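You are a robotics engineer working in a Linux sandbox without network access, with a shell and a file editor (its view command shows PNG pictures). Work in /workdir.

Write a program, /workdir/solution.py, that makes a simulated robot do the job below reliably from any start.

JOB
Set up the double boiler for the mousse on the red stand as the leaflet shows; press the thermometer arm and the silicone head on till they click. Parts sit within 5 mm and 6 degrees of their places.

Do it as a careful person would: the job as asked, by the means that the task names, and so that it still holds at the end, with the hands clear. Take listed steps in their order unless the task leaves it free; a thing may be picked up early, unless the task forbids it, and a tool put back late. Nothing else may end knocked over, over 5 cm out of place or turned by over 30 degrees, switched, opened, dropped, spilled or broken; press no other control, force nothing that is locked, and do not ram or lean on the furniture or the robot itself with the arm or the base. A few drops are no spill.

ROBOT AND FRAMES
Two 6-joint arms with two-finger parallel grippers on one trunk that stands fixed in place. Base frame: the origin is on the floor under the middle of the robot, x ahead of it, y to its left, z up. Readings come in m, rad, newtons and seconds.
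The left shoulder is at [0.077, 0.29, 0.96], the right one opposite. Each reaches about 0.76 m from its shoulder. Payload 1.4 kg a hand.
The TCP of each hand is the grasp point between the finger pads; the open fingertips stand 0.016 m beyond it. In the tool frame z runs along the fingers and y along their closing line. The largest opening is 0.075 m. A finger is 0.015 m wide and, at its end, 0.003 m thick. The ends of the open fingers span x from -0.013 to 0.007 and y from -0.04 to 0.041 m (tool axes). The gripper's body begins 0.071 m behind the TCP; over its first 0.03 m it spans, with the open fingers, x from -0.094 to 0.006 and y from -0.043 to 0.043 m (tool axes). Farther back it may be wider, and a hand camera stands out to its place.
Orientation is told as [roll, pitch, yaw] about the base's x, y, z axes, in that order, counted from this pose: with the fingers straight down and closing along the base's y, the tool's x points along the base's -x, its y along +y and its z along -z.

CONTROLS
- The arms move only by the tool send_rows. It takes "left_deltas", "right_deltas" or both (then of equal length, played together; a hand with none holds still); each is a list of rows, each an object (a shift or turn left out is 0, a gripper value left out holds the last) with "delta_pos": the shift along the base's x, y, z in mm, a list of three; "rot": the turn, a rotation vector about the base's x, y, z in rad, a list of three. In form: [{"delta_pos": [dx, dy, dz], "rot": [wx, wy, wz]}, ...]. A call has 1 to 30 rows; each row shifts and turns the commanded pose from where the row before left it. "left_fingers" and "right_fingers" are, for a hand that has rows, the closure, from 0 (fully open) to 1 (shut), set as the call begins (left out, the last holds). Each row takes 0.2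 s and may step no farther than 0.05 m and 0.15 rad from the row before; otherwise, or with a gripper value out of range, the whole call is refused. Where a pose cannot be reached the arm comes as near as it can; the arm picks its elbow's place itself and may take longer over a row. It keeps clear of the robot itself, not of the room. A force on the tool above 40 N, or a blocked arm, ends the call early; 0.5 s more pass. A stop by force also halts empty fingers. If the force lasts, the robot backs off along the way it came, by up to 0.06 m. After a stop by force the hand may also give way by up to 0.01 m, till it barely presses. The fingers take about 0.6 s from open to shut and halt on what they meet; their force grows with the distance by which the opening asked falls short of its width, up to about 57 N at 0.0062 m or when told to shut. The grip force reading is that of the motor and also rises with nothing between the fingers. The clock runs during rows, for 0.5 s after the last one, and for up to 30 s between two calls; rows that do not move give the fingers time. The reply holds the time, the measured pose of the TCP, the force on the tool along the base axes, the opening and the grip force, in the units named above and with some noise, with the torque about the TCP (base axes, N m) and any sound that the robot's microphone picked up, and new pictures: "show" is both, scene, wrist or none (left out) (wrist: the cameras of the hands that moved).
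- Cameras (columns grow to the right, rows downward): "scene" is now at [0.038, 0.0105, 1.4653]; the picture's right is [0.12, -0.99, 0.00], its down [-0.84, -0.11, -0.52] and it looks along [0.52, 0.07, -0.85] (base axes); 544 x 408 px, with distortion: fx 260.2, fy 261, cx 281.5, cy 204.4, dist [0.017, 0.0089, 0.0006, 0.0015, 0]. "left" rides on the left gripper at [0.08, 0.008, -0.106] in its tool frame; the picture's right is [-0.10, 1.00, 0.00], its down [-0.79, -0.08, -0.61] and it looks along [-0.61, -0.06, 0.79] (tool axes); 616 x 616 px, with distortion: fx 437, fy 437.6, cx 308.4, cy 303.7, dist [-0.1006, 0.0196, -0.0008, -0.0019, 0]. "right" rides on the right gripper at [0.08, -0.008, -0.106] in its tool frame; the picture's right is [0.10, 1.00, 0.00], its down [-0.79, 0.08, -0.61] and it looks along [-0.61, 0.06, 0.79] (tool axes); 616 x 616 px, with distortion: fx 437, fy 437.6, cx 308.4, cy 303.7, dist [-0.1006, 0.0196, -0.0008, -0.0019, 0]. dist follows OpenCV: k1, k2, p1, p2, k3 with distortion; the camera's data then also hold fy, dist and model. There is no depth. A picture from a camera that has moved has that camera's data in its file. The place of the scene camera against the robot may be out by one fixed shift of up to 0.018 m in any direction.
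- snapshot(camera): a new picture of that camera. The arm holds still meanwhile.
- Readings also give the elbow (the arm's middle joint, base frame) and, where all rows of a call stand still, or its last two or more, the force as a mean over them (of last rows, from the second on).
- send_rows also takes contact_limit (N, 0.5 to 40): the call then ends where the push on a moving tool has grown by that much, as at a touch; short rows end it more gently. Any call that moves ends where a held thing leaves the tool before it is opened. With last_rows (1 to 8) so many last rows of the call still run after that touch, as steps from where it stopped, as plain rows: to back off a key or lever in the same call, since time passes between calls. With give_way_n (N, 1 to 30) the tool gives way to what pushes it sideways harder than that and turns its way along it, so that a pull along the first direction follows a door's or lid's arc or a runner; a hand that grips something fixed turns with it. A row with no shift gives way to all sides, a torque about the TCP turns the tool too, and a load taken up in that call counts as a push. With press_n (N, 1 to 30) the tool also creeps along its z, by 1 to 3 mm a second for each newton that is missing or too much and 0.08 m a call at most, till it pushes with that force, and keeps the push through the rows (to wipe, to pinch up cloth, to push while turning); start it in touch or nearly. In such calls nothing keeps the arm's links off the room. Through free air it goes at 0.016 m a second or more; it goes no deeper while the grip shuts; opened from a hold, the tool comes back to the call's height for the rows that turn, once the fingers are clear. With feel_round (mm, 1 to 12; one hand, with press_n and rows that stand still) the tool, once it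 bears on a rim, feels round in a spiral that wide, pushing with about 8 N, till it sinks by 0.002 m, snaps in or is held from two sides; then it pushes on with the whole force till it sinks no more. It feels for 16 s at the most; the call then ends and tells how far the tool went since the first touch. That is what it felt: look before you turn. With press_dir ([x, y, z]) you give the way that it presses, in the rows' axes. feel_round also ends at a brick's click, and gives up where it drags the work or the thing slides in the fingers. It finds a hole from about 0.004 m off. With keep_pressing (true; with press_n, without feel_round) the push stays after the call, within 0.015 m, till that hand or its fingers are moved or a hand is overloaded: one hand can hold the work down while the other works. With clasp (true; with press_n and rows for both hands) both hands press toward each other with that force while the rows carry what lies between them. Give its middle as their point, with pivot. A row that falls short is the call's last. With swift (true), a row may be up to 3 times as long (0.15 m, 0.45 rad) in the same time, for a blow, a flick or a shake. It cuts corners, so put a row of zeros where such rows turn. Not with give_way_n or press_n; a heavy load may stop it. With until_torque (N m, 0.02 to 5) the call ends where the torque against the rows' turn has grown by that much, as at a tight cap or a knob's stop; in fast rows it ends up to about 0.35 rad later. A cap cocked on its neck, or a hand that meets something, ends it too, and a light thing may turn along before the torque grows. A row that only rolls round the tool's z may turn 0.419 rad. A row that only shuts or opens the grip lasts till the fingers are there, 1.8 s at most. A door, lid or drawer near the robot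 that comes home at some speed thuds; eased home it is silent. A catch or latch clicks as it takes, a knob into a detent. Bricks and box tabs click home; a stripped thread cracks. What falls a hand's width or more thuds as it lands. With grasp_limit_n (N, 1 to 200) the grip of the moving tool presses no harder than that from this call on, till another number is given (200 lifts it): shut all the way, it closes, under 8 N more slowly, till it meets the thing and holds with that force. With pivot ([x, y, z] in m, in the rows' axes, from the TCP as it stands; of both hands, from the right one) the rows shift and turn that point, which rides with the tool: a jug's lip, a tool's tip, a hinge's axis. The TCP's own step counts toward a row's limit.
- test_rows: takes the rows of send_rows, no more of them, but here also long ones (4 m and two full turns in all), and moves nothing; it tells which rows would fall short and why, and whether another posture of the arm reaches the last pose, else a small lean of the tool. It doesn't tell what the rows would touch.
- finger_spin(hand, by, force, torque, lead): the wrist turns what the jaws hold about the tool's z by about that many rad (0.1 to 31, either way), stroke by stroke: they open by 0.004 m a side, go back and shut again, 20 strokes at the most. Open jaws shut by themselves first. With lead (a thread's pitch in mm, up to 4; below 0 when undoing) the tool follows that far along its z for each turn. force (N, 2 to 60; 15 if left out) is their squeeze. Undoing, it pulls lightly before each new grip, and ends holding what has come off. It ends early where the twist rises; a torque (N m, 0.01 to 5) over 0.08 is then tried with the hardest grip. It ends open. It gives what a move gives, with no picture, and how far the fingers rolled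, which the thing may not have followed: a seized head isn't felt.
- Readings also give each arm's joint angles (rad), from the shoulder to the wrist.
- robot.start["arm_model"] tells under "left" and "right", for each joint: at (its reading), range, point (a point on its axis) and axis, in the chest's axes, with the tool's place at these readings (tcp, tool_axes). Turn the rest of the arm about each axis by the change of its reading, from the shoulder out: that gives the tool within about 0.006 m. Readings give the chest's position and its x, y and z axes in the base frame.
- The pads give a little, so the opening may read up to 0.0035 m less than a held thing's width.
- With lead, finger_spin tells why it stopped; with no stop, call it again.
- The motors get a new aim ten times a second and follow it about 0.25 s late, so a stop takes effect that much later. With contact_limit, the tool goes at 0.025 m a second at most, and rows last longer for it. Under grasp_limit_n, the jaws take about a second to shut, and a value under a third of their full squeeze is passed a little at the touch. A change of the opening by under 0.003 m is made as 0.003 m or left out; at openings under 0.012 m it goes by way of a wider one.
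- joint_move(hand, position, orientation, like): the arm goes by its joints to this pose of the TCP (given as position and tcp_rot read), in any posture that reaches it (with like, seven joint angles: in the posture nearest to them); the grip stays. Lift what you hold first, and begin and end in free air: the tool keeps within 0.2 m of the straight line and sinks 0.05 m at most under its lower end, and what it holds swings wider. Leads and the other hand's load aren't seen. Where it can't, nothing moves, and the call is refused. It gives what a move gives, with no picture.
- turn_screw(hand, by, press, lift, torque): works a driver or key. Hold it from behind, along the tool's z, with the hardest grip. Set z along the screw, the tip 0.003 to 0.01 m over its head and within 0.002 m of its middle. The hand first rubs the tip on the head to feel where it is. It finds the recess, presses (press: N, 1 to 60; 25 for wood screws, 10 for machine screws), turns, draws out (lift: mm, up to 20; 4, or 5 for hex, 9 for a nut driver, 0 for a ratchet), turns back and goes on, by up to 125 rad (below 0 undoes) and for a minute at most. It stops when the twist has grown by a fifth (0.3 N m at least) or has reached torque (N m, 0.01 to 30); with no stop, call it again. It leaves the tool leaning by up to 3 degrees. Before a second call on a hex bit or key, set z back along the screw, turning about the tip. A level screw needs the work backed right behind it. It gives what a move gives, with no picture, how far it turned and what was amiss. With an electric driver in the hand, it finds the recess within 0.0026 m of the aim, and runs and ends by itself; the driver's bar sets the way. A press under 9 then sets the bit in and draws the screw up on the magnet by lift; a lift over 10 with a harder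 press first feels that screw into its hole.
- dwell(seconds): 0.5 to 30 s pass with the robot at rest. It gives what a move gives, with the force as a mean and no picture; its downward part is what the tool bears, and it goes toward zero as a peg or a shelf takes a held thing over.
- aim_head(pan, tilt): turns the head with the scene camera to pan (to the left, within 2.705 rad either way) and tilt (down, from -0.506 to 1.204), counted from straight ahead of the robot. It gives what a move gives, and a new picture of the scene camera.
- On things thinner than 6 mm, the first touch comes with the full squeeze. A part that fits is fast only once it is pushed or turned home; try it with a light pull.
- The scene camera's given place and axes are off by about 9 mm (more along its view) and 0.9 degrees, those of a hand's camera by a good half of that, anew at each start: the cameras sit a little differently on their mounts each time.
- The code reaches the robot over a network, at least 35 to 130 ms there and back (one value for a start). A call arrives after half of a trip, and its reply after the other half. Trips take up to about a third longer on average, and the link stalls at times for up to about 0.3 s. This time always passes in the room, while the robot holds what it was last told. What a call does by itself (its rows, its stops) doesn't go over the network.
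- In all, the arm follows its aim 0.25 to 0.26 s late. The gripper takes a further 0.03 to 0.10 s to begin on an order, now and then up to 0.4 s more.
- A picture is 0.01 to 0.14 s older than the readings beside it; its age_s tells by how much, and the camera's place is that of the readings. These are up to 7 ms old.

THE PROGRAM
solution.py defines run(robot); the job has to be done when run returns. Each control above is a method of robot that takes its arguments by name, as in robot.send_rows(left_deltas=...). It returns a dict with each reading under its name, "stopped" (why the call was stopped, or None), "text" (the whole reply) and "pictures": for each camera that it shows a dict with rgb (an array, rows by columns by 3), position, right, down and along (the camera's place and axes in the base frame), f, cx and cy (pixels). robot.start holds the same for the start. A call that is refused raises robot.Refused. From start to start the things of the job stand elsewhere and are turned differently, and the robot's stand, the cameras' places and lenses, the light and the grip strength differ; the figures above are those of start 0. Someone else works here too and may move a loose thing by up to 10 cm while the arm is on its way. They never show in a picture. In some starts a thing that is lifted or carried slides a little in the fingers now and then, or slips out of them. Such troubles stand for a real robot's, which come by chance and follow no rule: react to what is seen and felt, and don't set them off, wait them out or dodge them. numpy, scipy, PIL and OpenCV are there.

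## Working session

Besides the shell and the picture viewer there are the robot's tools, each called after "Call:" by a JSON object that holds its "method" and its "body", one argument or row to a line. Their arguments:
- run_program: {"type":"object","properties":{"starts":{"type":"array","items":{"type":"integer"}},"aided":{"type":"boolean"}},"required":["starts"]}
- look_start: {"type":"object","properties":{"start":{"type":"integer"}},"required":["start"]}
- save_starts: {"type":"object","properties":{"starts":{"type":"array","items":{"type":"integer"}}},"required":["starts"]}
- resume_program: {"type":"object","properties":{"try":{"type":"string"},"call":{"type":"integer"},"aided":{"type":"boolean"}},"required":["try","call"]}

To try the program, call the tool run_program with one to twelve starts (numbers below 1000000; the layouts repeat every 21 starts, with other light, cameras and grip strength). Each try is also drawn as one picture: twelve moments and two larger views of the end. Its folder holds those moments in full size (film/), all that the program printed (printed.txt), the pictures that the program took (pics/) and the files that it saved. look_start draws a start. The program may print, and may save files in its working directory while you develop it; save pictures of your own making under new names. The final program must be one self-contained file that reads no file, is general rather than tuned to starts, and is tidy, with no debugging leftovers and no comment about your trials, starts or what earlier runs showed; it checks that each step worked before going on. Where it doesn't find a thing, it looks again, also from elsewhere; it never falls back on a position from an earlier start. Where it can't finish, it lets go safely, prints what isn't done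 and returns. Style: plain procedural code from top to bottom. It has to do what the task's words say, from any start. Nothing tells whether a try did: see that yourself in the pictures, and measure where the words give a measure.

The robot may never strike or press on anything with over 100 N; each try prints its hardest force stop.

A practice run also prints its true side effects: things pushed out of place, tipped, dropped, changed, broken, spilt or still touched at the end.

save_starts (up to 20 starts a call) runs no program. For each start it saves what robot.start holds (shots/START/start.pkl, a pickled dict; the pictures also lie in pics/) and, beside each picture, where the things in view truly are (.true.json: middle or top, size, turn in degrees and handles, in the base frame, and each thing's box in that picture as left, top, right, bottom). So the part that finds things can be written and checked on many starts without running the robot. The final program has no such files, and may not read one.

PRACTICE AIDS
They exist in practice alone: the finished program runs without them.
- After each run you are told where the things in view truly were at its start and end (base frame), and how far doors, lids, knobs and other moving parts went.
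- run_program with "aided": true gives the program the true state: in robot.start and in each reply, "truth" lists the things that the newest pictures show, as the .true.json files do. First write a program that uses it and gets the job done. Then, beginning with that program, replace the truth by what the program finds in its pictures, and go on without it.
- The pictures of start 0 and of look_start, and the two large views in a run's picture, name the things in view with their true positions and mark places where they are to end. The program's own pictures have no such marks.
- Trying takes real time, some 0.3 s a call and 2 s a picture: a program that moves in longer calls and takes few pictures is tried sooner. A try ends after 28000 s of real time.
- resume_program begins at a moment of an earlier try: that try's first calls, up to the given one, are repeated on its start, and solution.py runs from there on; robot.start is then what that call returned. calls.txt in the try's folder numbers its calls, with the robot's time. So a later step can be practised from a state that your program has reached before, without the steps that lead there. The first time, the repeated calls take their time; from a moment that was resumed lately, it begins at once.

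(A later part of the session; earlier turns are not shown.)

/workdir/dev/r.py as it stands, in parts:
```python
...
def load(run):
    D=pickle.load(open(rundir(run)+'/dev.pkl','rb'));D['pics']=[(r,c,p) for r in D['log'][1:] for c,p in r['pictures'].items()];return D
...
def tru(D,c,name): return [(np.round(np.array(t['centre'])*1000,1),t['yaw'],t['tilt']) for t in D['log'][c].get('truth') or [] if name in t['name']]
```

```bash
cd /workdir && cat src/30_state.py src/90_run.py
```

```text
# ---------------------------------------------------------------- what is known, and how well

# An arm's 30 entries in the filter: per joint its zero, its chance error, its give under load
# and its backlash; then the shift of its camera on the mount.
ZERO, CHANCE, GIVE, BACKLASH, MOUNT = np.arange(30).reshape(5, 6)
CHANCE_SPREAD = np.array([1.0, 1.2, 1.5, 2, 2, 2]) / 1000
ARM_USUAL = np.r_[np.zeros(12), 0, 4, 4, 0, 0, 0, 2.5, 1, 0.3, 0.3, 1.2, 1.2, np.zeros(6)] / 1000
ARM_SPREAD = np.r_[17, 32, 38, 42, 22, 42, 1000 * CHANCE_SPREAD, 0.1, 3, 4, 15, 10, 10,
                   0.7, 0.7, 0.8, 1, 0.8, 0.8, 3, 3, 5.5, 6, 6, 6] / 1000
SCENE = np.arange(60, 66)
SCENE_SPREAD = np.array([8, 8, 12, 12, 12, 12]) / 1000


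def new_world(robot):
    kinds = catalogue()
    w = SimpleNamespace(robot=robot, rng=np.random.default_rng(0), steps=leaflet_steps(), arms={}, things={},
                        clutter=0.15, left_limit=0.42, greys={"scene": [], "left": [], "right": []}, heard="", mishaps=[])
    for i, hand in enumerate(SIDE):
        q = joints_for(hand, read_tool(robot.start, hand))
        mount = inverse(read_tool(robot.start, hand)) @ read_camera(robot.start["pictures"][hand])
        w.arms[hand] = SimpleNamespace(at=30 * i, q=q, aim=q, slack=np.zeros(6), bias=np.zeros(6),
                                       friction=FRICTION.copy(), mount=mount, width=OPEN, held=None, bound=[])
    for i, name in enumerate(kinds):
        w.things[name] = SimpleNamespace(name=name, kind=kinds[name], at=66 + 6 * i + np.arange(6),
                                         pose=None, hand=None, on_stand=False, missed=False, lost=False, merits=[], heading=X,
                                         seen=0, handled=False, clicked=False, pressed=False, allowed=0.64)
    w.x = np.r_[ARM_USUAL, ARM_USUAL, np.zeros(6 + 6 * len(kinds))]
    w.P = np.diag(np.r_[ARM_SPREAD, ARM_SPREAD, SCENE_SPREAD, np.ones(6 * len(kinds))] ** 2)
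    take_readings(w, robot.start)
    return w


def read_tool(reply, hand):
    R = Rotation.from_euler("xyz", reply[hand + "_tcp_rot"]).as_matrix()
    return frame(reply[hand + "_position"], R @ np.diag([-1.0, 1, -1]))


def read_camera(shot):
    return frame(shot["position"], Rotation.from_matrix(np.c_[shot["right"], shot["down"], shot["along"]]).as_matrix())


def take_readings(w, reply):
    """Notes where the arms have got to; the farther an arm went, the more its chance errors are new."""
    w.heard += str(reply.get("heard", ""))
    for hand, arm in w.arms.items():
        q = joints_for(hand, read_tool(reply, hand))
        moved = np.maximum(np.abs(q - arm.q) - 0.001, 0)
        kept = np.exp(-np.minimum(moved / 0.03, 0.15) - np.linalg.norm(moved) / 0.6)
        i = arm.at + CHANCE
        w.x[i] *= kept
        w.P[i] *= kept[:, None]
        w.P[:, i] *= kept
        w.P[i, i] += (1 - kept ** 2) * CHANCE_SPREAD ** 2
        arm.slack = np.clip(arm.slack + (q - arm.q) / 0.003, -1, 1)
        arm.q, arm.width = q, reply[hand + "_width"]
    return reply


def aim_here(w, reply):
    """Aims both arms at where they were read to be, so that their aims are known."""
    for hand in SIDE:
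        w.arms[hand].aim = joints_for(hand, read_tool(reply, hand))
        with suppress(w.robot.Refused):
            take_readings(w, w.robot.joint_move(hand=hand, position=reply[hand + "_position"],
                                                orientation=reply[hand + "_tcp_rot"], like=reply[hand + "_joint angles"]))


def send(w, rows, **options):
    """Plays rows for one or both hands; the reply also tells whether all of them were played."""
    reply = take_readings(w, w.robot.send_rows(**{hand + "_deltas": rows[hand] for hand in rows}, **options))
    reply["whole"] = not reply["stopped"] and "out of reach" not in reply["text"]
    if not reply["whole"]:
        aim_here(w, reply)
    return reply


def weight_torque(hand, q):
    points, axes, T = joint_frames(hand, q)
    middles = np.vstack([(points[1:4] + points[2:5]) / 2, points[4], apply(T, [-0.04, 0, -0.09])])
    levers = np.einsum("jlk,jk->jl", middles - points[:, None], np.cross(axes, UP))
    return 9.81 * np.triu(levers, -1) @ LINK_MASS


def joint_error(w, hand, q, slack):
    x = w.x[w.arms[hand].at:]
    return x[ZERO] + x[CHANCE] + x[GIVE] * weight_torque(hand, q) - x[BACKLASH] * slack


def true_joints(w, hand):
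    arm = w.arms[hand]
    return arm.q + joint_error(w, hand, arm.q, arm.slack)


def tool_pose(w, hand):
    return forward(hand, true_joints(w, hand))


def tool_sway(w, hand):
    """How the tool moves with each entry of the filter."""
    arm = w.arms[hand]
    J = jacobian(hand, true_joints(w, hand), np.zeros(3))
    sway = np.zeros((6, len(w.x)))
    sway[:, arm.at:arm.at + 24] = np.hstack([J, J, J * weight_torque(hand, arm.q), -J * arm.slack])
    return sway


def camera_mount(w, hand):
    return w.arms[hand].mount @ twist(w.x[w.arms[hand].at + MOUNT])


def camera_pose(w, pic):
    if pic.camera == "scene":
        return pic.told @ twist(w.x[SCENE])
    return tool_pose(w, pic.camera) @ camera_mount(w, pic.camera)


def camera_sway(w, pic):
    on_hand = pic.camera in SIDE
    sway = tool_sway(w, pic.camera) if on_hand else np.zeros((6, len(w.x)))
    sway[:, w.arms[pic.camera].at + MOUNT if on_hand else SCENE] = adjoint(camera_pose(w, pic))
    return sway


def pose_of(w, thing):
    """A thing's frame in the room. It is kept against the tool that holds it or the stand that bears it."""
    if thing.hand:
        return tool_pose(w, thing.hand) @ thing.pose
    return w.things["stand"].pose @ thing.pose if thing.on_stand else thing.pose


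def middle_of(w, thing):
    return apply(pose_of(w, thing), thing.kind.middle)


def thing_sway(w, thing):
    sway = tool_sway(w, thing.hand) if thing.hand else np.zeros((6, len(w.x)))
    for moved in [thing] + [w.things["stand"]] * thing.on_stand:
        sway[:, moved.at] = adjoint(pose_of(w, moved))
    return sway


def known(w):
    return [thing for thing in w.things.values()
            if thing.pose is not None and not (thing.on_stand and w.things["stand"].pose is None)]


def doubt(T, about, axes, spread):
    """The covariance of a frame that may shift along the axes and turn round them about a point."""
    A = adjoint(inverse(T) @ frame(about, axes))
    return A @ np.diag(np.square(spread)) @ A.T


def set_pose(w, thing, T, covariance, hand=None):
    thing.pose, thing.hand = T, hand
    thing.on_stand = thing.missed = thing.lost = False
    if thing.name in w.steps and not hand:
        on_stand = inverse(w.things["stand"].pose) @ T
        if (np.abs(apply(on_stand, thing.kind.middle)[:2]) < [0.08, 0.165]).all():
            thing.pose, thing.on_stand = on_stand, True
    w.P[thing.at] = 0
    w.P[:, thing.at] = 0
    loosen(w, thing, covariance)


def loosen(w, thing, covariance):
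    w.P[np.ix_(thing.at, thing.at)] += covariance


def correct(w, A, covariance, change, information):
    """The filter's step for a fit that moved a frame by `change`; A ties that frame to the entries."""
    PA = w.P @ A.T
    w.x += PA @ np.linalg.solve(covariance, change)
    w.P -= PA @ information @ np.linalg.solve(np.eye(6) + covariance @ information, PA.T)
    w.P = (w.P + w.P.T) / 2
    for thing in known(w):
        thing.pose = thing.pose @ twist(w.x[thing.at])
    w.x[SCENE[-1] + 1:] = 0


def goal_of(w, thing):
    base, T = w.steps[thing.name]
    return pose_of(w, w.things[base]) @ T


def nearest_alike(thing, T, other):
    """Of the frames in which a thing looks as it does in T, the one that is nearest to another."""
    R, step = T[:3, :3].T @ other[:3, :3], 2 * np.pi / thing.kind.turns
    angle = np.arctan2(R[1, 0] - R[0, 1], R[0, 0] + R[1, 1])
    return T @ frame(R=rz(angle if thing.kind.turns > 10 else step * round(angle / step)))


def home_of(w, thing):
    return nearest_alike(thing, goal_of(w, thing), pose_of(w, thing))


def place_error(w, thing):
    """Shift of a part's middle and its turn, against its place."""
    T = inverse(home_of(w, thing)) @ pose_of(w, thing)
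    return np.r_[apply(T, thing.kind.middle) - thing.kind.middle, untwist(T)[3:]]


def is_near(w, thing, aside, height, turn):
    error = place_error(w, thing)
    return np.linalg.norm(error[:2]) < aside and abs(error[2]) < height and np.linalg.norm(error[3:]) < turn


def sits(w, thing):
    """Whether a part has clicked, if it has to, and is within the allowed share of 5 mm and 6 degrees of its place."""
    return is_near(w, thing, *thing.allowed * np.array([0.005, 0.005, np.radians(6)])) and thing.clicked == thing.kind.clicks
# ---------------------------------------------------------------- the job

def is_done(w, thing):
    return thing.on_stand and not thing.missed and sits(w, thing)


def free_hands(w):
    """After a setback: lays a held thing down, at worst where it came from, and takes the hands up out of the way."""
    for hand, arm in w.arms.items():
        arm.bound = []
        for last in (False, False, True):
            try:
                if arm.held:
                    lift(w, arm.held)
                    lay_down(w, arm.held, arm.origin if last else choose_move(w, arm.held, True, arm.origin).stop)
                T = tool_pose(w, hand)
                if T[2, 3] < TABLE + 0.15:
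                    travel(w, hand, over(w, hand, T, UP, TABLE + 0.19 - T[2, 3], moving_balls(w, hand)))
            except Setback as setback:
                print(setback)


def handle(w, thing, early):
    """Takes a part in hand once: to press it home, to put it in its place, or to lay it down for a better grip."""
    press = choose_press(w, thing)
    move = press or choose_move(w, thing, early)
    pick(w, thing, move)
    if not press:
        lift(w, thing)
        check_fixtures(w)
        stop = choose_move(w, thing, early, move.stop).stop
        if stop is not None:
            lay_down(w, thing, stop)
            return
        enter(w, thing)
    seat(w, thing)


def bring(w, thing, early=False):
    """Works on a part until it is seen to sit in its place or, if early, until it lies within easy reach."""
    for _ in range(10):
        try:
            check_fixtures(w)
            if thing.missed:
                find_again(w, thing)
            if is_done(w, thing) or thing.clicked:
                return
            handle(w, thing, early)
            if early:
                return
        except Setback as setback:
            print(setback)
            free_hands(w)
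            thing.missed = True
            if thing.hand:
                break
    raise Setback(f"the {thing.name} could not be put in its place")


def assemble(w):
    """Goes through the leaflet's steps. Parts that earlier ones would shut in are fetched forward first."""
    parts = [w.things[name] for name in w.steps]
    order_chunks(w)
    for thing in parts:
        if least_cost(ways_to_pick(w, thing, True)) > max(least_cost(ways_to_pick(w, thing)) + 3, 7):
            bring(w, thing, early=True)
    for i, thing in enumerate(parts):
        for part in parts[i::-1]:
            if part.kind is thing.kind:
                bring(w, part)


def review(w):
    """Looks the whole set-up over, and sets right what has shifted since and bears no other part."""
    parts = [w.things[name] for name in w.steps]
    bearing = ["bowl"] + [base for base, _ in w.steps.values()]
    look_round(w, w.things["stand"], *parts)
    for thing in parts:
        thing.allowed = 1
        if not is_done(w, thing):
            thing.missed = not look_round(w, thing, w.things[w.steps[thing.name][0]])
        if not is_done(w, thing) and thing.name not in bearing:
            bring(w, thing)


def run(robot):
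    w = new_world(robot)
    try:
        survey(w)
        assemble(w)
        review(w)
    except Setback as setback:
        print(setback)
    for hand in SIDE:
        try:
            park(w, hand)
        except Setback as setback:
            print(setback)
    left = [name for name in w.steps if not is_done(w, w.things[name])]
    print("Not done: " + ", ".join(left) if left else "The double boiler is set up.")
```

```bash
cd /workdir/dev && cat r.py chk.py t8.py tr.sh; ./tr.sh 26_43 445 465 all | cut -c1-220
```

```text
from s import *
def rundir(run):
    a=str(run).split('_');return sorted(glob.glob('/workdir/runs/%s_start%s'%('%03d'%int(a[0]) if a[0] else '*',a[1] if a[1:] else '*')))[-1]
def load(run):
    D=pickle.load(open(rundir(run)+'/dev.pkl','rb'));D['pics']=[(r,c,p) for r in D['log'][1:] for c,p in r['pictures'].items()];return D
def shot(p): return {**p,'rgb':cv2.imdecode(p['rgb'],1)}
KINDS=catalogue()
def overlay(p,cam,items,txt='',zoom=None,size=616):
    p=shot(p);pic=SimpleNamespace(dist=p['dist'],focal=np.array([p['f'],p['fy']]),centre=np.array([p['cx'],p['cy']]))
    U=[project(pic,apply(T,showing(KINDS[n] if isinstance(n,str) else n,inverse(T)[:3,3])[:,:3])) for n,T,_ in items]
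    z,o=size/616,np.zeros(2)
    if zoom is not None and U:
        u=np.clip(U[zoom],0,615);z=np.clip(size*.8/(np.ptp(u,axis=0).max()+1),z,4);o=np.clip((u.min(0)+u.max(0))/2-size/2/z,0,616-size/z)
    m=cv2.warpAffine((255*(p['rgb']/255.)**.7).astype('u1'),np.array([[z,0,-z*o[0]],[0,z,-z*o[1]]]),(size,size),flags=cv2.INTER_CUBIC)
    for u,(n,T,q) in zip(U,items):
        for v in (u-o)*z: cv2.circle(m,tuple((np.clip(v,-99,999)*16).astype(int)),10,(0,255,0) if q>.55 else (255,0,255),-1,cv2.LINE_AA,4)
    m=np.ascontiguousarray(m if cam=='scene' else m[::-1,::-1]);cv2.putText(m,txt,(5,20),0,.6,(255,255,0),2);return m
def world_at(D,state):
    r=D['log'][0];start={**r,'pictures':{}};w0={}
    for h in SIDE:
        r2,c,p=[x for x in D['pics'] if x[1]==h][0];T=read_tool(r,h)@inverse(read_tool(r2,h))@read_camera(p);start['pictures'][h]=dict(position=T[:3,3],right=T[:3,0],down=T[:3,1],along=T[:3,2])
    globals()['catalogue']=lambda:KINDS;import s;s.catalogue=catalogue
    w=new_world(SimpleNamespace(start=start));restore(w,state);return w
def restore(w,st,things=True):
    w.x[:66]=st['x'][:66];w.P[:66]=0;w.P[:,:66]=0;w.P[:66,:66]=st['P'][:66,:66]
    for h,a in st['arms'].items(): w.arms[h].__dict__.update(a)
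    if things:
        w.P=st['P'].copy();w.__dict__.update(st['misc']);w.greys={c:list(g) for c,g in st.get('greys',w.greys).items()}
        for n,v in st['things'].items():
            t=w.things[n];t.pose,t.hand,t.merits=v[:3];t.__dict__.update(v[3] if v[3:] else {});t.merits=list(t.merits or []);t.first=getattr(t,'first',None) if getattr(t,'first',None) is not None else t.pose
            if t.hand: w.arms[t.hand].held=t
if __name__=='__main__':
    D=load(sys.argv[1]);ims=[];a=sys.argv[3:]+[None]*3
    for i in eval(sys.argv[2]):
        r,c,p=D['pics'][i];it={}
        for e in D['ev']:
            if e[0]==i and (e[1] not in it or e[3]>it[e[1]][2]): it[e[1]]=e[1:]
        k=[j for j,n in enumerate(it) if a[2] and n.endswith(a[2])]
        ims.append(overlay(p,c,list(it.values()) if a[2]!='raw' else [],f'{i} {c}',zoom=k[0] if k else None,size=int(a[1] or 400)))
    grid(ims,int(a[0] or 4))
def at(run,c):
    D=load(run);return D,world_at(D,[e['state'] for e in D['log'][:c+1] if 'state' in e][-1])
def tru(D,c,name): return [(np.round(np.array(t['centre'])*1000,1),t['yaw'],t['tilt']) for t in D['log'][c].get('truth') or [] if name in t['name']]
# chk.py RUN.. : true end errors (mm sideways/ deg tilt) from the last truths of aided runs
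from r import *
PL={'pot':(0,82.5,.784),'bowl':(0,82.5,.815),'cup':(-40.8,-97.4,.769),'thermometer arm':(0,10.8,.897),'thermometer':(0,47.5,.867),'spatula handle':(52,-132.5,.837),'silicone head':(52,-132.5,.936),'beech spatula':(52,-67.5,.863)}
for run in sys.argv[1:] or [d.split('/')[-2].replace('_start','_') for d in sorted(glob.glob('/workdir/runs/0[2-9]*/dev.pkl'))]:
    tr={}
    for e in load(run)['log']:
        for t in e.get('truth') or []: tr[NAME.get(t['name'])]=t
    if not tr: continue
    G=inverse(truepose('stand',tr['stand']))
    print(run,*[f"{n.split()[-1][:4]} {np.linalg.norm(apply(G,tr[n]['centre'])[:2]*1000-p[:2]):.1f}/{tr[n]['tilt']}"+(f"z{(tr[n]['centre'][2]-p[2])*1000:.0f}" if abs(tr[n]['centre'][2]-p[2])>.0015 else '') for n,p in PL.items()])
def show(tag,r):
    print(tag,r['right_width'],r['right_grasp_force'],r['right_position'],[(t['centre'],t['tilt']) for t in r.get('truth') or [] if 'beech' in t['name']])
def run(robot):
    Z=[{"delta_pos":[0,0,0]}]
    show('start',robot.start)
    show('soft',robot.send_rows(right_deltas=Z*4,grasp_limit_n=1))
    show('open',robot.send_rows(right_deltas=Z*1,right_fingers=1-62/75))
    show('wait',robot.send_rows(right_deltas=Z*5))
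#!/bin/bash
# tr.sh RUN_START [from-call] [to-call] [all] : trace, without sightings unless "all"
f=$(printf "/workdir/runs/%03d_start%s/trace.txt" ${1%_*} ${1#*_})
awk -v a=${2:-0} -v b=${3:-99999} '{n=substr($1,2)+0; if(n>=a&&n<=b)print}' $f | if [ "$4" = all ]; then cat; elif [ -n "$4" ]; then grep -E "$4"; else grep -v "see \|settle"; fi | sed 's/  */ /g;s/\[ /[/g;s/\. /  /g;s/ t[0-9]* / /;s/  */ /g;s/thermometer/th/;s/spatula/sp/' | cut -c1-${W:-170}
[446 p161] see l161 stand m0.85 w0.82 s2 sh0.48 [0.8 0.9 -0.3] [-0 -0.1 0.1]
[446 p161] see l161 stand m0.84 w0.81 s0 sh0.48 wide [0.9 1.6 0.5] [-0 -0.1 0.2]
[446 p161] see l161 rest m0.79 w0.43 s1 sh0.65 [0.2 -0.4 -0.1] [0.1 -0 -0 ]
[446 p161] see l161 rest m0.90 w0.77 s1 sh0.65 wide [1 -1.3 -0.3] [0.1 0.1 -0.5]
[446 p161] see l161 platter m0.82 w0.79 s1 sh0.58 [0.2 0.3 -0.2] [-0 -0 0.]
[446 p161] see l161 platter m0.81 w0.78 s0 sh0.59 wide [0.6 0.6 -0 ] [-0 0 0.3]
[446 p161] see r160 beech sp m0.95 w0.92 s1 sh0.44 [0.4 0 -0.1] [0 -0.1 -0 ]
[446 p161] see l161 beech sp m0.93 w0.46 s0 sh0.61 [-0.4 -0.1 -0.1] [-0 0.2 0 ]
[446 p161] see r160 beech sp m0.94 w0.91 s0 sh0.44 [0.2 0 -0.1] [0 -0.1 -0 ]
[450 p161] settle True n4 [-0.6 0.8 -0.3] bias [2.5 0.1 -12.1 0.2 10.1 3.7]
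[452 p163] see l163 stand m0.74 w0.67 s1 sh0.33 [-0.5 -0.7 0.1] [-0 -0 -0.1]
[452 p163] see l163 stand m0.77 w0.68 s0 sh0.33 wide [-0.4 -0.8 0 ] [-0 -0.1 -0.1]
[452 p163] see l163 leaflet m0.94 w0.92 s0 sh0.53 [0.9 -0.8 -0.1] [-0 -0 -0.3]
[452 p163] see l163 rest m0.88 w0.87 s1 sh0.76 [-0.7 0.6 -0.3] [0.1 0.1 0.1]
[452 p163] see r162 beech sp m0.93 w0.90 s0 sh0.44 [0.1 0 -0 ] [-0 -0 -0.]
[452 p163] see l163 beech sp m0.92 w0.77 s0 sh0.40 [-0 -0.1 -0.1] [0 -0 0.1]
[452 p163] see r162 beech sp m0.93 w0.90 s0 sh0.44 [0.1 -0 -0 ] [-0 -0 -0.1]
[453 p163] sink to 32 push 3: [-0.8 -0.7 31.7 0.1 -0 -0.2] F [0.1, 0.5, 2.9]
[455 p163] sink to 0 push 4: [-0.1 -0.1 -1.6 0 0 -0.1] F [3.3, 1.4, -1.6]
[456 p163] settle True n0 [0.2 -0.3 -0 ] bias [2.5 0.1 -12.1 0.2 10.1 3.7]
[457 p163] fingers right 0 -> 46.4 4.7
[459 p163] fingers right 58 -> 58.6 0.1
[461 p165] see l165 stand m0.71 w0.67 s0 sh0.33 [0 -0 -0.1] [0 -0 0.]
[461 p165] see l165 stand m0.73 w0.68 s0 sh0.32 wide [0 -0 -0.1] [0 -0 0.]
[461 p165] see l165 leaflet m0.96 w0.94 s0 sh0.53 [0.1 0.4 -0.3] [0 0 0.1]
[461 p165] see l165 rest m0.94 w0.91 s3 sh0.61 [0.1 0.6 -0.7] [0.3 0 0 ]
[461 p165] see r164 beech sp m0.93 w0.86 s1 sh0.53 [0 0.7 0.4] [-0.1 -1.9 -0.4]
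[461 p165] see l165 beech sp m0.97 w0.52 s2 sh0.31 [0.5 -0 0.1] [0.1 -0.3 0.9]
[461 p165] see r164 beech sp m0.94 w0.85 s0 sh0.53 [0.2 0 0 ] [-0 0 -0.1]
[461 p165] PLACED beech sp [-3.5 0.3 -0.8 -0.1 -2.2 0.1] 
[463 p166] see l166 stand m0.81 w0.72 s1 sh0.45 [0.6 -1.5 0.6] [-0.1 -0.1 -0.1]
[463 p166] see l166 stand m0.81 w0.73 s0 sh0.45 wide [0.7 -2.2 0.1] [0 -0 -0.]
[463 p166] see l166 leaflet m0.97 w0.95 s1 sh0.56 [-0.9 -0.8 -0.9] [0 0 0.]
[463 p166] see l166 rest m0.81 w0.55 s0 sh0.51 [-0.5 0.4 -0 ] [-0 0.1 0.1]
[463 p166] see l166 rest m0.85 w0.63 s0 sh0.51 wide [-2 0.5 0.1] [0 0 0.4]
[463 p166] see l166 platter m0.98 w0.97 s2 sh1.00 [0.4 -0.9 -0.8] [0.1 0 -0.1]
[463 p166] see l166 pot m0.68 w0.58 s0 sh0.78 [-0.1 -0.2 0.2] [0 -0 -0.]
[463 p166] see l166 pot m0.82 w0.77 s5 sh0.78 wide [-2.7 -0.1 1 ] [0.3 0 -0 ]
[463 p166] see l166 bowl m0.82 w0.79 s1 sh0.90 [0.3 -0.3 -0 ] [-0.1 -0 -0 ]
[463 p166] see l166 bowl m0.81 w0.77 s0 sh0.90 wide [0.4 -0.4 -0.1] [-0.1 -0 -0 ]
[463 p166] see l166 chunk 1 m0.98 w0.95 s0 sh0.87 [0.1 -0.1 0.2] [0 0.1 -0.1]
[463 p166] see l166 chunk 2 m0.96 w0.92 s0 sh1.00 [-0 -0.1 0.2] [0.1 -0 -0.1]
[463 p166] see l166 chunk 3 m0.89 w0.82 s0 sh1.00 [-0.1 0 0.1] [0 -0 0.1]
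[463 p166] see l166 cup m0.92 w0.90 s0 sh1.00 [-0 0 -0.4] [-0.1 -0.1 -0 ]
[463 p166] see l166 th arm m0.85 w0.77 s0 sh0.66 [-0.1 -0.2 -0.2] [0.1 0 -0 ]
[463 p166] see l166 th arm m0.84 w0.79 s0 sh0.67 wide [-0.2 -0.2 -0.3] [0.4 0.2 0 ]
[463 p166] see l166 th m0.91 w0.87 s1 sh0.89 [-0.2 -0.7 -0.3] [0.2 -0.1 0.1]
[463 p166] see l166 sp handle m0.97 w0.01 s0 sh0.27 [-0.3 -0 -0 ] [0 0.1 0 ]
[463 p166] see l166 silicone head m0.90 w0.75 s1 sh0.64 [0.5 0.1 -0.1] [-0 0 0.2]
[463 p166] see l166 beech sp m0.94 w0.79 s0 sh0.61 [0.2 -0.1 0.1] [0.1 -0.1 0.1]
[465 p167] see r167 stand m0.87 w0.83 s1 sh0.64 [0.6 -0.7 0.7] [-0 -0.1 -0.2]
[465 p167] see r167 platter m1.00 w0.98 s1 sh0.87 [-0 0.6 -0.3] [0 0 -0.1]
[465 p167] see r167 pot m0.57 w0.52 s5 sh0.79 [-0.2 -1.4 -0.6] [-0.1 0.2 -0 ]
[465 p167] see r167 pot m0.67 w0.61 s4 sh0.78 wide [0.3 -3 0 ] [-0 0.2 -0.4]
[465 p167] see r167 bowl m0.73 w0.64 s2 sh0.82 [0.6 -0.6 -0.2] [-0 -0 -0.1]
[465 p167] see r167 bowl m0.74 w0.65 s1 sh0.82 wide [0.6 -0.9 -0.1] [0 -0 -0.]
[465 p167] see r167 chunk 1 m0.98 w0.94 s0 sh0.97 [0.2 0.1 0 ] [0 0 0.]
[465 p167] see r167 chunk 2 m0.90 w0.82 s0 sh0.54 [0.2 0.1 -0.1] [-0 -0.1 -0.1]
[465 p167] see r167 chunk 3 m0.96 w0.93 s0 sh1.00 [-0.1 0.2 0.1] [0 0.1 -0.2]
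[465 p167] see r167 cup m0.96 w0.93 s0 sh1.00 [-0.2 0.1 0.1] [0.2 -0.1 -0 ]
[465 p167] see r167 th arm m0.91 w0.84 s0 sh0.72 [0.1 0.2 -0.2] [0 -0 -0.]
[465 p167] see r167 th m0.80 w0.74 s2 sh0.86 [-0 -0 -0.6] [0.2 0.3 -0 ]
[465 p167] see r167 th m0.87 w0.80 s0 sh0.85 wide [-0.9 -0.5 -0.3] [-0.1 0.5 -0 ]
[465 p167] see r167 sp handle m1.00 w0.19 s0 sh0.35 [-0.5 0.8 -0 ] [0.2 0.2 0.2]
[465 p167] see r167 silicone head m0.97 w0.91 s0 sh0.26 [0.3 -0.3 -0.1] [-0 -0.1 -0.1]
[465 p167] see r167 beech sp m0.84 w0.79 s1 sh0.81 [-0.3 0.9 0.2] [0.1 0.1 0 ]
[465 p167] see r167 beech sp m0.84 w0.81 s0 sh0.81 wide [0.5 2 -0.4] [0.4 0 -0.2]
[465 p167] REVIEW pot:2.7/3 bowl:3.6/2 nk 1:1.9/1 nk 2:3.8/1 nk 3:0.7/0 cup:0.7/0 arm:0.3/1 eter:0.9/1 ndle:1.3/1 head:1.0/1 tula:3.7/2
```

```bash
cd /workdir && cat src/20_shapes.py
```

```text
# ---------------------------------------------------------------- shapes of the things

def loft(rings, hides=True, spacing=2.0, crease=0.6):
    """A surface through rings of points: samples of its edges, and its hull for telling what it hides.

    A sample holds its place, its direction, the normals of its two faces, whether it is sharp, and its length.
    """
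    rings = np.array(rings, float) / 1000
    V = np.concatenate([0 * rings[:1] + rings[0].mean(0), rings, 0 * rings[:1] + rings[-1].mean(0)])
    W = np.roll(V, -1, 1)
    N = unit(np.cross(W[1:] - V[:-1], V[1:] - W[:-1]) * 1e6)
    a, b, n1, n2 = [np.vstack([around.reshape(-1, 3), along.reshape(-1, 3)]) for around, along in
                    [(V[1:-1], V[1:-2]), (W[1:-1], V[2:-1]), (N[:-1], N[1:-1]), (N[1:], np.roll(N, 1, 1)[1:-1])]]
    length = np.linalg.norm(b - a, axis=1)
    n = np.maximum(1, (1000 * length / spacing + 0.377).astype(int))
    i = np.repeat(np.arange(len(n)), n)
    share = (np.arange(len(i)) - (np.cumsum(n) - n)[i] + 0.5) / n[i]
    sharp = (n1 * n2).sum(1) < np.cos(crease)
    edges = np.c_[a[i] + (b - a)[i] * share[:, None], np.c_[unit(b - a), n1, n2, sharp, length / n][i]]
    corners = rings[:, ::max(1, rings.shape[1] // 24)].reshape(-1, 3)
    return edges, [np.unique(ConvexHull(corners).equations.round(5), axis=0)] if hides else []


def lathe(profile, x=0, y=0, n=48, **options):
    a = np.arange(n) * 2 * np.pi / n
    return loft([np.c_[x + r * np.cos(a), y + r * np.sin(a), z + 0 * a] for r, z in profile], **options)


def block(profile, x=0, y=0, **options):
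    corners = [(1, 1), (-1, 1), (-1, -1), (1, -1)]
    return loft([[(x + a * u / 2, y + b * v / 2, z) for a, b in corners] for u, v, z in profile], **options)


def plate(u, v, height, radii):
    corners = [(1, 1), (-1, 1), (-1, -1), (1, -1)]
    return loft([[(a * (u / 2 - r) + (r - inset) * np.cos(t), b * (v / 2 - r) + (r - inset) * np.sin(t), z)
                  for i, ((a, b), r) in enumerate(zip(corners, radii)) for t in np.linspace(i, i + 1, 8) * np.pi / 2]
                 for inset, z in [(1, 0), (0, 1), (0, height - 1), (1, height)]], spacing=4, crease=1)


def pot_handle(side):
    half = [(22, 61)] + [(11 + 11 * np.cos(a), 77 + 11 * np.sin(a)) for a in np.linspace(0, np.pi / 2, 5)]
    path = side * np.array(half + [(-x, y) for x, y in half[::-1]])
    a = np.arange(12) * np.pi / 6
    return loft([np.c_[x - 2.6 * dy * np.cos(a), y + 2.6 * dx * np.cos(a), 56 + 2.6 * np.sin(a)]
                 for (x, y), (dx, dy) in zip(path, unit(np.gradient(path, axis=0)))], hides=False, crease=3)


def above(piece, z, hides=True):
    """Only those edges of a piece that lie above z."""
    return piece[0][piece[0][:, 2] > z / 1000], piece[1] if hides else []


def box(u, v, bottom, top, x=0, y=0, corner=0, wall=1e4, lean=0):
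    """A solid to keep clear of: its frame, then its half sizes, corner radius, wall and padding."""
    middle = np.array([x, y, (bottom + top) / 2]) / 1000
    return frame(middle, ry(lean)), np.array([u / 2, v / 2, (top - bottom) / 2, corner, wall, 0]) / 1000


def drum(r, bottom, top, x=0, y=0, wall=1e4):
    return box(2 * r, 2 * r, bottom, top, x, y, r, wall)


def grips(centre, closing, down, past, width, cost=0.0, pitches=range(-40, 51, 5), best=15, final=True):
    """Ways to pinch a thing from above, for both senses of the closing line and many leans of the tool.

    The fingertips end `past` mm below the centre. Only a final grip serves to put the thing in its place.
    """
    found = []
    centre, down = np.array(centre) / 1000, np.array(down, float)
    for y in (closing, -closing):
        for pitch in pitches:
            R = np.c_[np.cross(y, down), y, down] @ ry(-np.radians(pitch))
            pad = np.array([-0.3 * past, 0, 16 - past]) / 1000
            tips = (np.array([[0.005, 0, 0.016], [-0.005, 0, 0.016]]) - pad) @ R.T @ down
            tool = frame(centre - R @ pad + (past / 1000 - tips.max()) * down, R)
            found.append(SimpleNamespace(tool=tool, centre=centre, down=down, width=width / 1000,
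                                         cost=cost + ((pitch - best) / 50) ** 2, final=final, swing=0.0))
    return found


def kind(pieces, solids=(), flat=False, **facts):
    """What is known of a sort of thing.

    turns: how often it looks alike in a full turn; rests: the turns about its y in which it can lie; stops: those in
    which it may be let go on the way; lead: how deep it goes into its place; play: how far off it may be on entering;
    press: the push that seats it; floor: the height at which a utensil usually lies; mouth and glass: radius and
    height of a vessel's opening.
    """
    edges = np.vstack([piece[0] for piece in pieces])
    size = np.ptp(edges[:, :3], axis=0)
    points = edges[:1, :3]
    apart = np.full(len(edges), np.inf)
    for _ in range(70):
        apart = np.minimum(apart, np.linalg.norm(edges[:, :3] - points[-1], axis=1))
        points = np.vstack([points, edges[apart.argmax(), :3]])
    usual = dict(turns=1, yaws=np.pi, rests=[0], stops=[0], floor=0.0, colour=(0, 0, 0), grips=[], clicks=False,
                 mass=0.02, squeeze=200, lead=0.0, play=0.001, press=2, vessel=False, glass=None, mouth=None,
                 match=0.55)
    hulls = sum([piece[1] for piece in pieces], [])
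    core = points[np.random.default_rng(0).integers(len(points), size=(3, 1500))].mean(0)
    core = core[np.any([(core @ faces[:, :3].T + faces[:, 3] < 0).all(1) for faces in hulls], 0)][:70]
    screens = hulls[:1] if "mouth" in facts else hulls[int(flat):]
    return SimpleNamespace(edges=edges, hulls=hulls, screens=screens, solids=solids, points=points, core=core, flat=flat,
                           middle=edges[:, :3].min(0) + size / 2, radius=np.linalg.norm(size) / 2, **{**usual, **facts})


def flat_grips(thickness, stations):
    """Grips on the narrow sides of a flat utensil, at stations of (z, width, cost)."""
    return sum([grips((0, 0, z), Y, X, thickness / 2 - 1, width, cost) for z, width, cost in stations], [])


def leaflet_kind():
    """The leaning leaflet. Its outline is faint against a wall, so the red stands that are printed on it count too."""
    face = frame([-97, 0, 2], ry(np.radians(30)))
    corners = np.array([(0, 117.9, 190.7), (0, 17.3, 187), (0, -79.4, 186.6), (0, 129.6, 97), (0, -78.2, 98.7),
                        (0, -179.9, 98.6), (0, 25.2, 9.6), (0, -84.5, 12)])
    strokes = [(corner, way) for corner in corners for way in [(0, 58, 12), (0, -11, 18.5)]]
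    strokes += [((0, -197, 68.3), (0, 85, 0)), ((0, -197, 23.2), (0, 85, 0)), ((0, -197, 23.2), (0, 0, 45))]
    printed = [np.r_[apply(face, start + along * unit(way)) / 1000, face[:3, :3] @ unit(way), np.tile(-face[:3, 0], 2), 1, 0.012]
               for start, way in np.array(strokes) for along in np.arange(6, np.linalg.norm(way) - 2, 3)]
    sheet = loft([apply(face, [(4, 210, z), (0, 210, z), (0, -210, z), (4, -210, z)]) for z in (0, 302)], spacing=6)
    shape = kind([sheet, (np.array(printed), []), above(block([(180, 420, 0), (180, 420, 3)], 6, spacing=6), 2.9)],
                 [box(14, 430, -22, 290, -20, lean=np.radians(30)), box(193, 420, 0, 3)],
                 colour=(-0.15, 0.45, -0.22), yaws=0.6)
    spots = np.vstack([corners + [0, 3, 13], corners + [0, 29, 14], [(0, -162, z) for z in (32, 41, 50, 59)]])
    shape.core = apply(face, spots) / 1000
    return shape


def skew_grips():
    """Grips askew on the round end of the thermometer arm. Fingers that shut over its bar swing it round."""
    found = []
    for skew in (-0.45, -0.17, 0.17, 0.45):
        for grip in grips((0, 75.3, 7), rz(skew) @ X, -UP, 5, 20.6, 5):
            grip.final = abs(skew) < 0.2 or grip.tool[1, 2] < -0.3
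            grip.swing = abs(skew) / 3
            found.append(grip)
    return found


def catalogue():
    stand = kind(
        [plate(170, 340, 6, [42, 42, 20.7, 20.7]),
         above(lathe([(72.2, 6), (72.2, 13.9), (68, 13.9), (66.3, 11), (66.3, 6)], 0, 82.5, n=96), 6.1, False),
         above(lathe([(32.7, 6), (32.7, 13.9), (28.7, 13.9), (27.3, 11), (27.3, 6)], -40.8, -97.4), 6.1, False),
         above(lathe([(7, 6), (7, 149)], 0, -27.75, n=24), 6.1),
         block([(8, 8, 149), (8, 8, 160.3), (4.2, 4.2, 163)], 0, -27.75),
         above(block([(14.6, 34.7, 6), (14.6, 34.7, 49), (9.8, 29.9, 49), (6.6, 26.7, 46)], 52, -67.5), 6.1),
         above(block([(17.5, 28.7, 6), (17.5, 28.7, 49), (12.7, 23.9, 49), (9.5, 20.7, 46)], 52, -132.5), 6.1)],
        [box(170, 340, -10, 6, corner=20), drum(72.2, 0, 14, 0, 82.5, 6), drum(32.7, 0, 14, -40.8, -97.4, 5.4),
         drum(7, 0, 163, 0, -27.75), box(14.6, 34.7, 0, 49, 52, -67.5), box(17.5, 28.7, 0, 49, 52, -132.5)],
        flat=True, colour=(-0.45, 0.7, -0.33))
    platter = kind([plate(60, 180, 8, [12.5] * 4)], [box(60, 180, -10, 8, corner=12)],
                   flat=True, turns=2, colour=(0.45, 0.03, -0.05))
    rest = kind(
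        [block([(280, 200, 0), (280, 200, 8)], spacing=4), lathe([(15.7, 8), (15.7, 107)], 104.5, 67.7, n=32)],
        [box(280, 200, -10, 8), drum(16, 0, 107, 104.5, 67.7, 10), box(8, 110, 0, 20, 51, -41.5),
         box(8, 110, 0, 20, -70, -41.5), box(8, 66, 0, 20, -62, 62), box(8, 66, 0, 20, -102, 62)],
        flat=True, colour=(-0.5, 0.2, -0.21))
    sag = ry(np.radians(11))
    pot = kind(
        [lathe([(57, 0), (62.3, 2.3), (64.6, 7.5), (64.6, 69)], n=72, crease=3),
         lathe([(65.3 + 3.5 * np.cos(a), 69.6 + 2.4 * np.sin(a)) for a in np.radians(range(-90, 200, 30))], n=72, crease=3),
         above(lathe([(60.3, 0), (60.3, 5.9)], n=72), 1, False), pot_handle(1), pot_handle(-1)],
        [drum(65, 0, 71, wall=3), drum(68.5, 68, 71, wall=6), drum(62, 0, 3),
         box(50, 26, 53, 59, 0, 78), box(50, 26, 53, 59, 0, -78)],
        grips=sum([grips(rz(a) @ [63.5, 0, 62], rz(a) @ sag @ X, rz(a) @ sag @ -UP, 14, 7, 0, range(0, 51, 10), 20)
                   for a in np.radians(range(-50, 51, 10))], []),
        turns=2, mass=0.3, lead=0.008, play=0.0015, press=3, vessel=True, mouth=(0.0635, 0.071), match=0.5,
        colour=(-0.1, 0.03, -0.03))
    bowl = kind(
        [lathe([(36, 0), (57.6, 12.5), (58.5, 36.6)], n=72, crease=3),
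         lathe([(58.5, 36.6), (71.3, 41.3), (72.2, 62.4)], n=72, crease=3),
         lathe([(76.3, 62.4), (76.3, 66), (71.6, 66), (71.6, 62.4)], n=72)],
        [drum(45, 0, 4), drum(59, 4, 40, wall=5), drum(72, 37, 43, wall=17), drum(74, 40, 66, wall=4)],
        grips=grips((73.5, 0, 58), ry(0.05) @ X, ry(0.05) @ -UP, 11, 5, pitches=range(0, 66, 5), best=20),
        turns=24, mass=0.25, lead=0.038, play=0.0015, press=3, vessel=True, glass=(0.0716, 0.066))
    cup = kind(
        [lathe([(23, 0), (25.1, 0.9), (26, 3), (26, 42), (22.8, 42), (22.8, 30)], crease=1)], [drum(26, 0, 42)],
        grips=grips((0, 0, 29), Y, -UP, 13, 52, pitches=range(-20, 51, 5), best=20),
        turns=24, mass=0.08, squeeze=20, lead=0.008, vessel=True, colour=(-0.1, 0.24, -0.45))
    chunk = kind(
        [block([(26, 26, 0), (26, 26, 5), (20.8, 20.8, 15.2)], spacing=1.5)], [box(26, 26, 0, 6), box(23, 23, 0, 15)],
        grips=grips((0, 0, 5), Y, -UP, 3.5, 26, best=20) + grips((0, 0, 5), Y, UP, 6, 26, 1)
        + grips((0, 0, 5), Y, X, 6, 26, 1),
        turns=4, rests=[0, 104, 180], stops=[0, 40, 115], mass=0.01, squeeze=15, colour=(-0.75, 0.16, -0.12))
    arm = kind(
        [block([(17.7, 75.8, 0), (17.7, 75.8, 14)], 0, 29), lathe([(10.3, 0), (10.3, 14), (6, 14), (2.5, 10)], 0, 75.3, n=32),
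         above(block([(8, 8, 10), (8, 8, 14)]), 13.9, False)],
        [box(17.7, 76, 0, 14, 0, 29), drum(10.3, 0, 14, 0, 75.3)],
        grips=sum([grips((0, y, 7), X, -UP, 5, 17.7, y / 10) for y in (1, 15, 35, 55)]
                  + [grips((0, y, 7), UP, down, 7, 14, y / 7) for y in (22, 35) for down in (X, -X)], skew_grips()),
        rests=[0, 90, -90], clicks=True, lead=0.014, play=0.0007, press=3, colour=(-0.8, 0.02, -0.01))
    thermometer = kind(
        [lathe([(0.5, 0), (1.55, 2), (1.55, 94)], n=16, crease=1), lathe([(4.7, 94), (4.7, 104)], n=24),
         lathe([(19.4, 104), (19.4, 114)])],
        [drum(2, 0, 104), drum(19.4, 104, 114)],
        grips=sum([grips((0, 0, 109), Y, ry(a) @ -UP, 8, 38.8, pitches=[15]) for a in np.radians(range(0, 181, 6))], [])
        + sum([grips((0, 0, z), Y, ry(a) @ -UP, 3 + z / 12, 3, 5.5 - z / 50, pitches=[15], final=False)
               for z in (25, 45, 65, 85) for a in np.radians(range(60, 181, 10))], []),
        turns=36, rests=[80, 155, 180], stops=[80, 105], squeeze=30, lead=0.094, press=1)
    handle = kind(
        [block([(5.7, 14, 0), (9, 19.8, 6), (9, 19.8, 148.5)]),
         block([(4, 12.1, 148.5), (4, 12.1, 172), (2.5, 8, 177)])],
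        [box(9, 20, 0, 148.5), box(4, 12.7, 148, 177)],
        grips=flat_grips(9, [(138, 20, 0), (120, 20, 0.3), (100, 20, 1), (70, 20, 1), (45, 20, 1.5)]),
        turns=2, rests=[90], stops=[90], floor=0.02, lead=0.043, play=0.0007, press=4, colour=(0.58, 0.02, -0.01))
    head = kind(
        [block([(11, 39.7, 0), (11, 50, 5.1), (11, 50, 45.5), (5.1, 50, 67.8), (3.6, 39.8, 76)])], [box(11, 50, 0, 76)],
        grips=flat_grips(11, [(16, 50, 0.2), (26, 50, 0), (34, 50, 0), (42, 50, 0.2)]),
        turns=2, rests=[90], stops=[90], floor=0.02, clicks=True, lead=0.028, play=0.0007, press=3,
        colour=(0.05, -0.02, 0.095))
    beech = kind(
        [block([(5.6, 17.5, 0), (6, 26, 6), (6, 26, 130)]),
         block([(6, 26, 130), (5.5, 44.5, 174), (5.5, 48.4, 222), (5.5, 37.5, 230)])],
        [box(6, 26, 0, 135), box(6, 38, 135, 160), box(6, 47, 160, 230)],
        grips=flat_grips(6, [(198, 46.5, 0), (184, 45.3, 0), (118, 26, 0), (90, 26, 0.5), (60, 26, 1.5)]),
        turns=2, rests=[90], stops=[90], floor=0.02, squeeze=28, lead=0.043, play=0.0007, press=4, colour=(0.3, 0.16, -0.27))
    return {"stand": stand, "leaflet": leaflet_kind(), "rest": rest, "platter": platter, "pot": pot, "bowl": bowl, "cup": cup,
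            "beech spatula": beech, "spatula handle": handle, "silicone head": head, "thermometer arm": arm,
            "chunk 1": chunk, "chunk 2": chunk, "chunk 3": chunk, "thermometer": thermometer}


def leaflet_steps():
    """The parts in the leaflet's order, each with the thing that it goes on and its frame on that thing."""
    steps = [("pot", "stand", (0, 82.5, 8), 0), ("bowl", "pot", (0, 0, 34), 0)]
    steps += [(f"chunk {i + 1}", "stand", rz(a) @ [0, 23, 0] + [0, 82.5, 47], a)
              for i, a in enumerate(np.radians([-120, 120, 0]))]
    steps += [("cup", "stand", (-40.8, -97.4, 7.5), 0), ("thermometer arm", "stand", (0, -27.75, 149), 0),
              ("thermometer", "thermometer arm", (0, 75.3, -80), 0), ("spatula handle", "stand", (52, -132.5, 7.5), 0),
              ("silicone head", "spatula handle", (0, 0, 149), 0), ("beech spatula", "stand", (52, -67.5, 7.5), 0)]
    return {name: (base, frame(np.array(p) / 1000, rz(a))) for name, base, p, a in steps}


@lru_cache(maxsize=None)
def finger_shape(width):
    pieces = []
    for side in (1, -1):
        rings = [[(x, side * (500 * width + y), z) for x, y in
                  [(front, outer), (back, min(outer, inner + 3)), (back, inner), (front, inner)][::side]]
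                 for z, front, back, inner, outer in FINGER]
        edges, hulls = above(loft(rings, spacing=1, crease=3), -40)
        edges[edges[:, 2] > 0.01, 13] *= 3
        pieces.append((edges, hulls))
    return kind(pieces)
```

```bash
cd /workdir/dev && cat > q1.py <<'E'
from r import *
np.set_printoptions(suppress=True,linewidth=200)
for run,rg in [('26_43',range(452,463)),('26_52',range(432,442)),('26_52',range(468,478))]:
    D=load(run);print(run)
    for c in rg:
        e=D['log'][c];n,k=e['call']
        print(c,n[:5],{a:(len(b) if isinstance(b,list) else b) for a,b in k.items()},np.round(np.array(e['right_position'])*1000,1),e['right_contact_force'],e['right_width'],e['right_grasp_force'],tru(D,c,'beech'))
E
python3 q1.py | cut -c1-250
```

```text
26_43
452 send_ {'right_deltas': 1, 'left_deltas': 1, 'show': 'wrist'} [ 503.6 -119.2 1004.9] [-1.5, 0.6, -1.1] 0.0459 24.2 [(array([ 517., -118.,  913.]), -90.0, 0)]
453 send_ {'right_deltas': 5} [ 502.9 -120.   987.1] [0.1, 0.5, 2.9] 0.0459 25.2 [(array([ 517., -119.,  896.]), -91.0, 0)]
454 send_ {'right_deltas': 8} [ 503.1 -118.7  954.1] [-0.2, 0.7, 2.2] 0.0459 24.0 [(array([ 517., -119.,  863.]), -91.0, 0)]
455 send_ {'right_deltas': 3} [ 503.1 -118.7  953.7] [3.3, 1.4, -1.6] 0.0459 24.9 [(array([ 518., -119.,  863.]), -91.0, 0)]
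456 send_ {'right_deltas': 2} [ 503.3 -118.9  954.3] [0.2, -0.1, -1.1] 0.0459 24.9 [(array([ 518., -119.,  863.]), -91.0, 0)]
457 send_ {'right_deltas': 6, 'right_fingers': 1.0, 'grasp_limit_n': 1} [ 503.2 -118.8  954.3] [0.6, 0.3, -0.4] 0.0464 4.7 [(array([ 518., -119.,  863.]), -91.0, 0)]
458 send_ {'right_deltas': 2} [ 503.3 -119.1  954.4] [0.0, -1.2, -2.0] 0.0464 5.0 [(array([ 518., -119.,  863.]), -91.0, 0)]
459 send_ {'right_deltas': 6, 'right_fingers': 0.21999999999999997, 'grasp_limit_n': 200} [ 503.4 -119.1  954.4] [1.1, 0.3, -1.0] 0.0586 0.1 [(array([ 514., -119.,  863.]), -91.0, 2)]
460 send_ {'right_deltas': 12} [ 452.6 -118.6  958.6] [4.1, 0.9, -2.9] 0.0586 0.0 [(array([ 514., -119.,  863.]), -91.0, 2)]
461 send_ {'right_deltas': 1, 'left_deltas': 1, 'show': 'wrist'} [ 452.5 -118.7  958.6] [3.8, 1.3, -2.9] 0.0586 0.0 [(array([ 514., -119.,  863.]), -91.0, 2)]
462 send_ {'left_deltas': 9, 'left_fingers': 0.0} [ 452.3 -118.7  958.6] [2.7, 1.5, -3.9] 0.0586 0.1 [(array([ 514., -119.,  863.]), -91.0, 2)]
26_52
432 send_ {'right_deltas': 5} [613.4 -26.8 961.3] [0.6, 0.3, 1.4] 0.0456 28.7 [(array([613., -31., 896.]), -93.0, 0)]
433 send_ {'right_deltas': 8} [612.9 -27.  929.6] [-2.9, -1.1, 2.6] 0.0456 28.9 [(array([613., -31., 864.]), -93.0, 0)]
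434 send_ {'right_deltas': 3} [613.3 -27.5 927.6] [-3.5, -2.3, 5.8] 0.0456 27.9 [(array([613., -31., 863.]), -93.0, 0)]
435 send_ {'right_deltas': 2} [613.5 -27.3 928.9] [-0.3, -0.1, -1.3] 0.0456 28.6 [(array([613., -31., 863.]), -93.0, 0)]
436 send_ {'right_deltas': 6, 'right_fingers': 1.0, 'grasp_limit_n': 1} [613.5 -27.2 929. ] [-0.6, -0.8, 0.0] 0.046 5.9 [(array([613., -31., 863.]), -93.0, 0)]
437 send_ {'right_deltas': 2} [613.6 -27.3 929.1] [-1.0, -0.4, -0.6] 0.046 6.2 [(array([613., -31., 863.]), -93.0, 0)]
438 send_ {'right_deltas': 6, 'right_fingers': 0.21999999999999997, 'grasp_limit_n': 200} [613.7 -27.3 929.2] [-0.5, -0.5, -1.3] 0.0581 0.1 [(array([618., -31., 863.]), -93.0, 3)]
439 send_ {'right_deltas': 12} [563.7 -26.8 923.2] [3.4, 2.4, -2.9] 0.0581 0.1 [(array([618., -31., 863.]), -93.0, 3)]
440 send_ {'right_deltas': 1, 'left_deltas': 1, 'show': 'wrist'} [563.6 -26.8 923.5] [4.3, 2.3, -3.2] 0.0581 0.1 [(array([618., -31., 863.]), -93.0, 3)]
441 send_ {'left_deltas': 10, 'left_fingers': 0.0} [563.3 -26.7 923.7] [3.5, 2.6, -3.4] 0.0581 0.1 [(array([618., -31., 863.]), -93.0, 3)]
26_52
468 send_ {'left_deltas': 5} [ 538.5 -199.7  881.7] [-5.6, 0.5, 0.8] 0.0749 0.0 [(array([614., -32., 898.]), -93.0, 0)]
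469 send_ {'left_deltas': 9} [ 538.8 -199.8  881.9] [-4.9, 0.9, 0.3] 0.0749 0.0 [(array([613., -30., 864.]), -92.0, 0)]
470 send_ {'left_deltas': 3} [ 538.9 -199.8  882. ] [-3.5, 1.0, -0.3] 0.0749 0.2 [(array([613., -30., 863.]), -93.0, 0)]
471 send_ {'left_deltas': 2} [ 539.  -199.9  882.1] [-4.1, 0.9, 0.4] 0.0749 0.1 [(array([613., -30., 863.]), -93.0, 0)]
472 send_ {'left_deltas': 6, 'left_fingers': 1.0, 'grasp_limit_n': 1} [ 539.4 -199.9  882.1] [-4.3, 0.9, 0.3] 0.0749 0.0 [(array([613., -30., 863.]), -93.0, 0)]
473 send_ {'left_deltas': 2} [ 539.6 -199.9  882.2] [-3.7, 0.3, 0.6] 0.0749 0.0 [(array([613., -30., 863.]), -93.0, 0)]
474 send_ {'left_deltas': 6, 'left_fingers': 0.18266666666666664, 'grasp_limit_n': 200} [ 539.8 -200.   882.3] [-3.9, 0.6, 0.8] 0.0749 0.1 [(array([618., -30., 863.]), -93.0, 3)]
475 send_ {'left_deltas': 12} [ 540.1 -200.   882.4] [-3.0, 1.1, 1.0] 0.0749 0.0 [(array([618., -30., 863.]), -93.0, 3)]
476 send_ {'left_deltas': 1, 'right_deltas': 1, 'show': 'wrist'} [ 540.2 -200.   882.5] [-4.5, 0.6, 0.5] 0.0749 0.0 [(array([618., -30., 863.]), -93.0, 3)]
477 send_ {'right_deltas': 11, 'right_fingers': 0.0} [ 500.9 -186.7 1042.1] [1.0, -0.8, -2.1] 0.0749 0.0 [(array([618., -30., 863.]), -93.0, 3)]
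```

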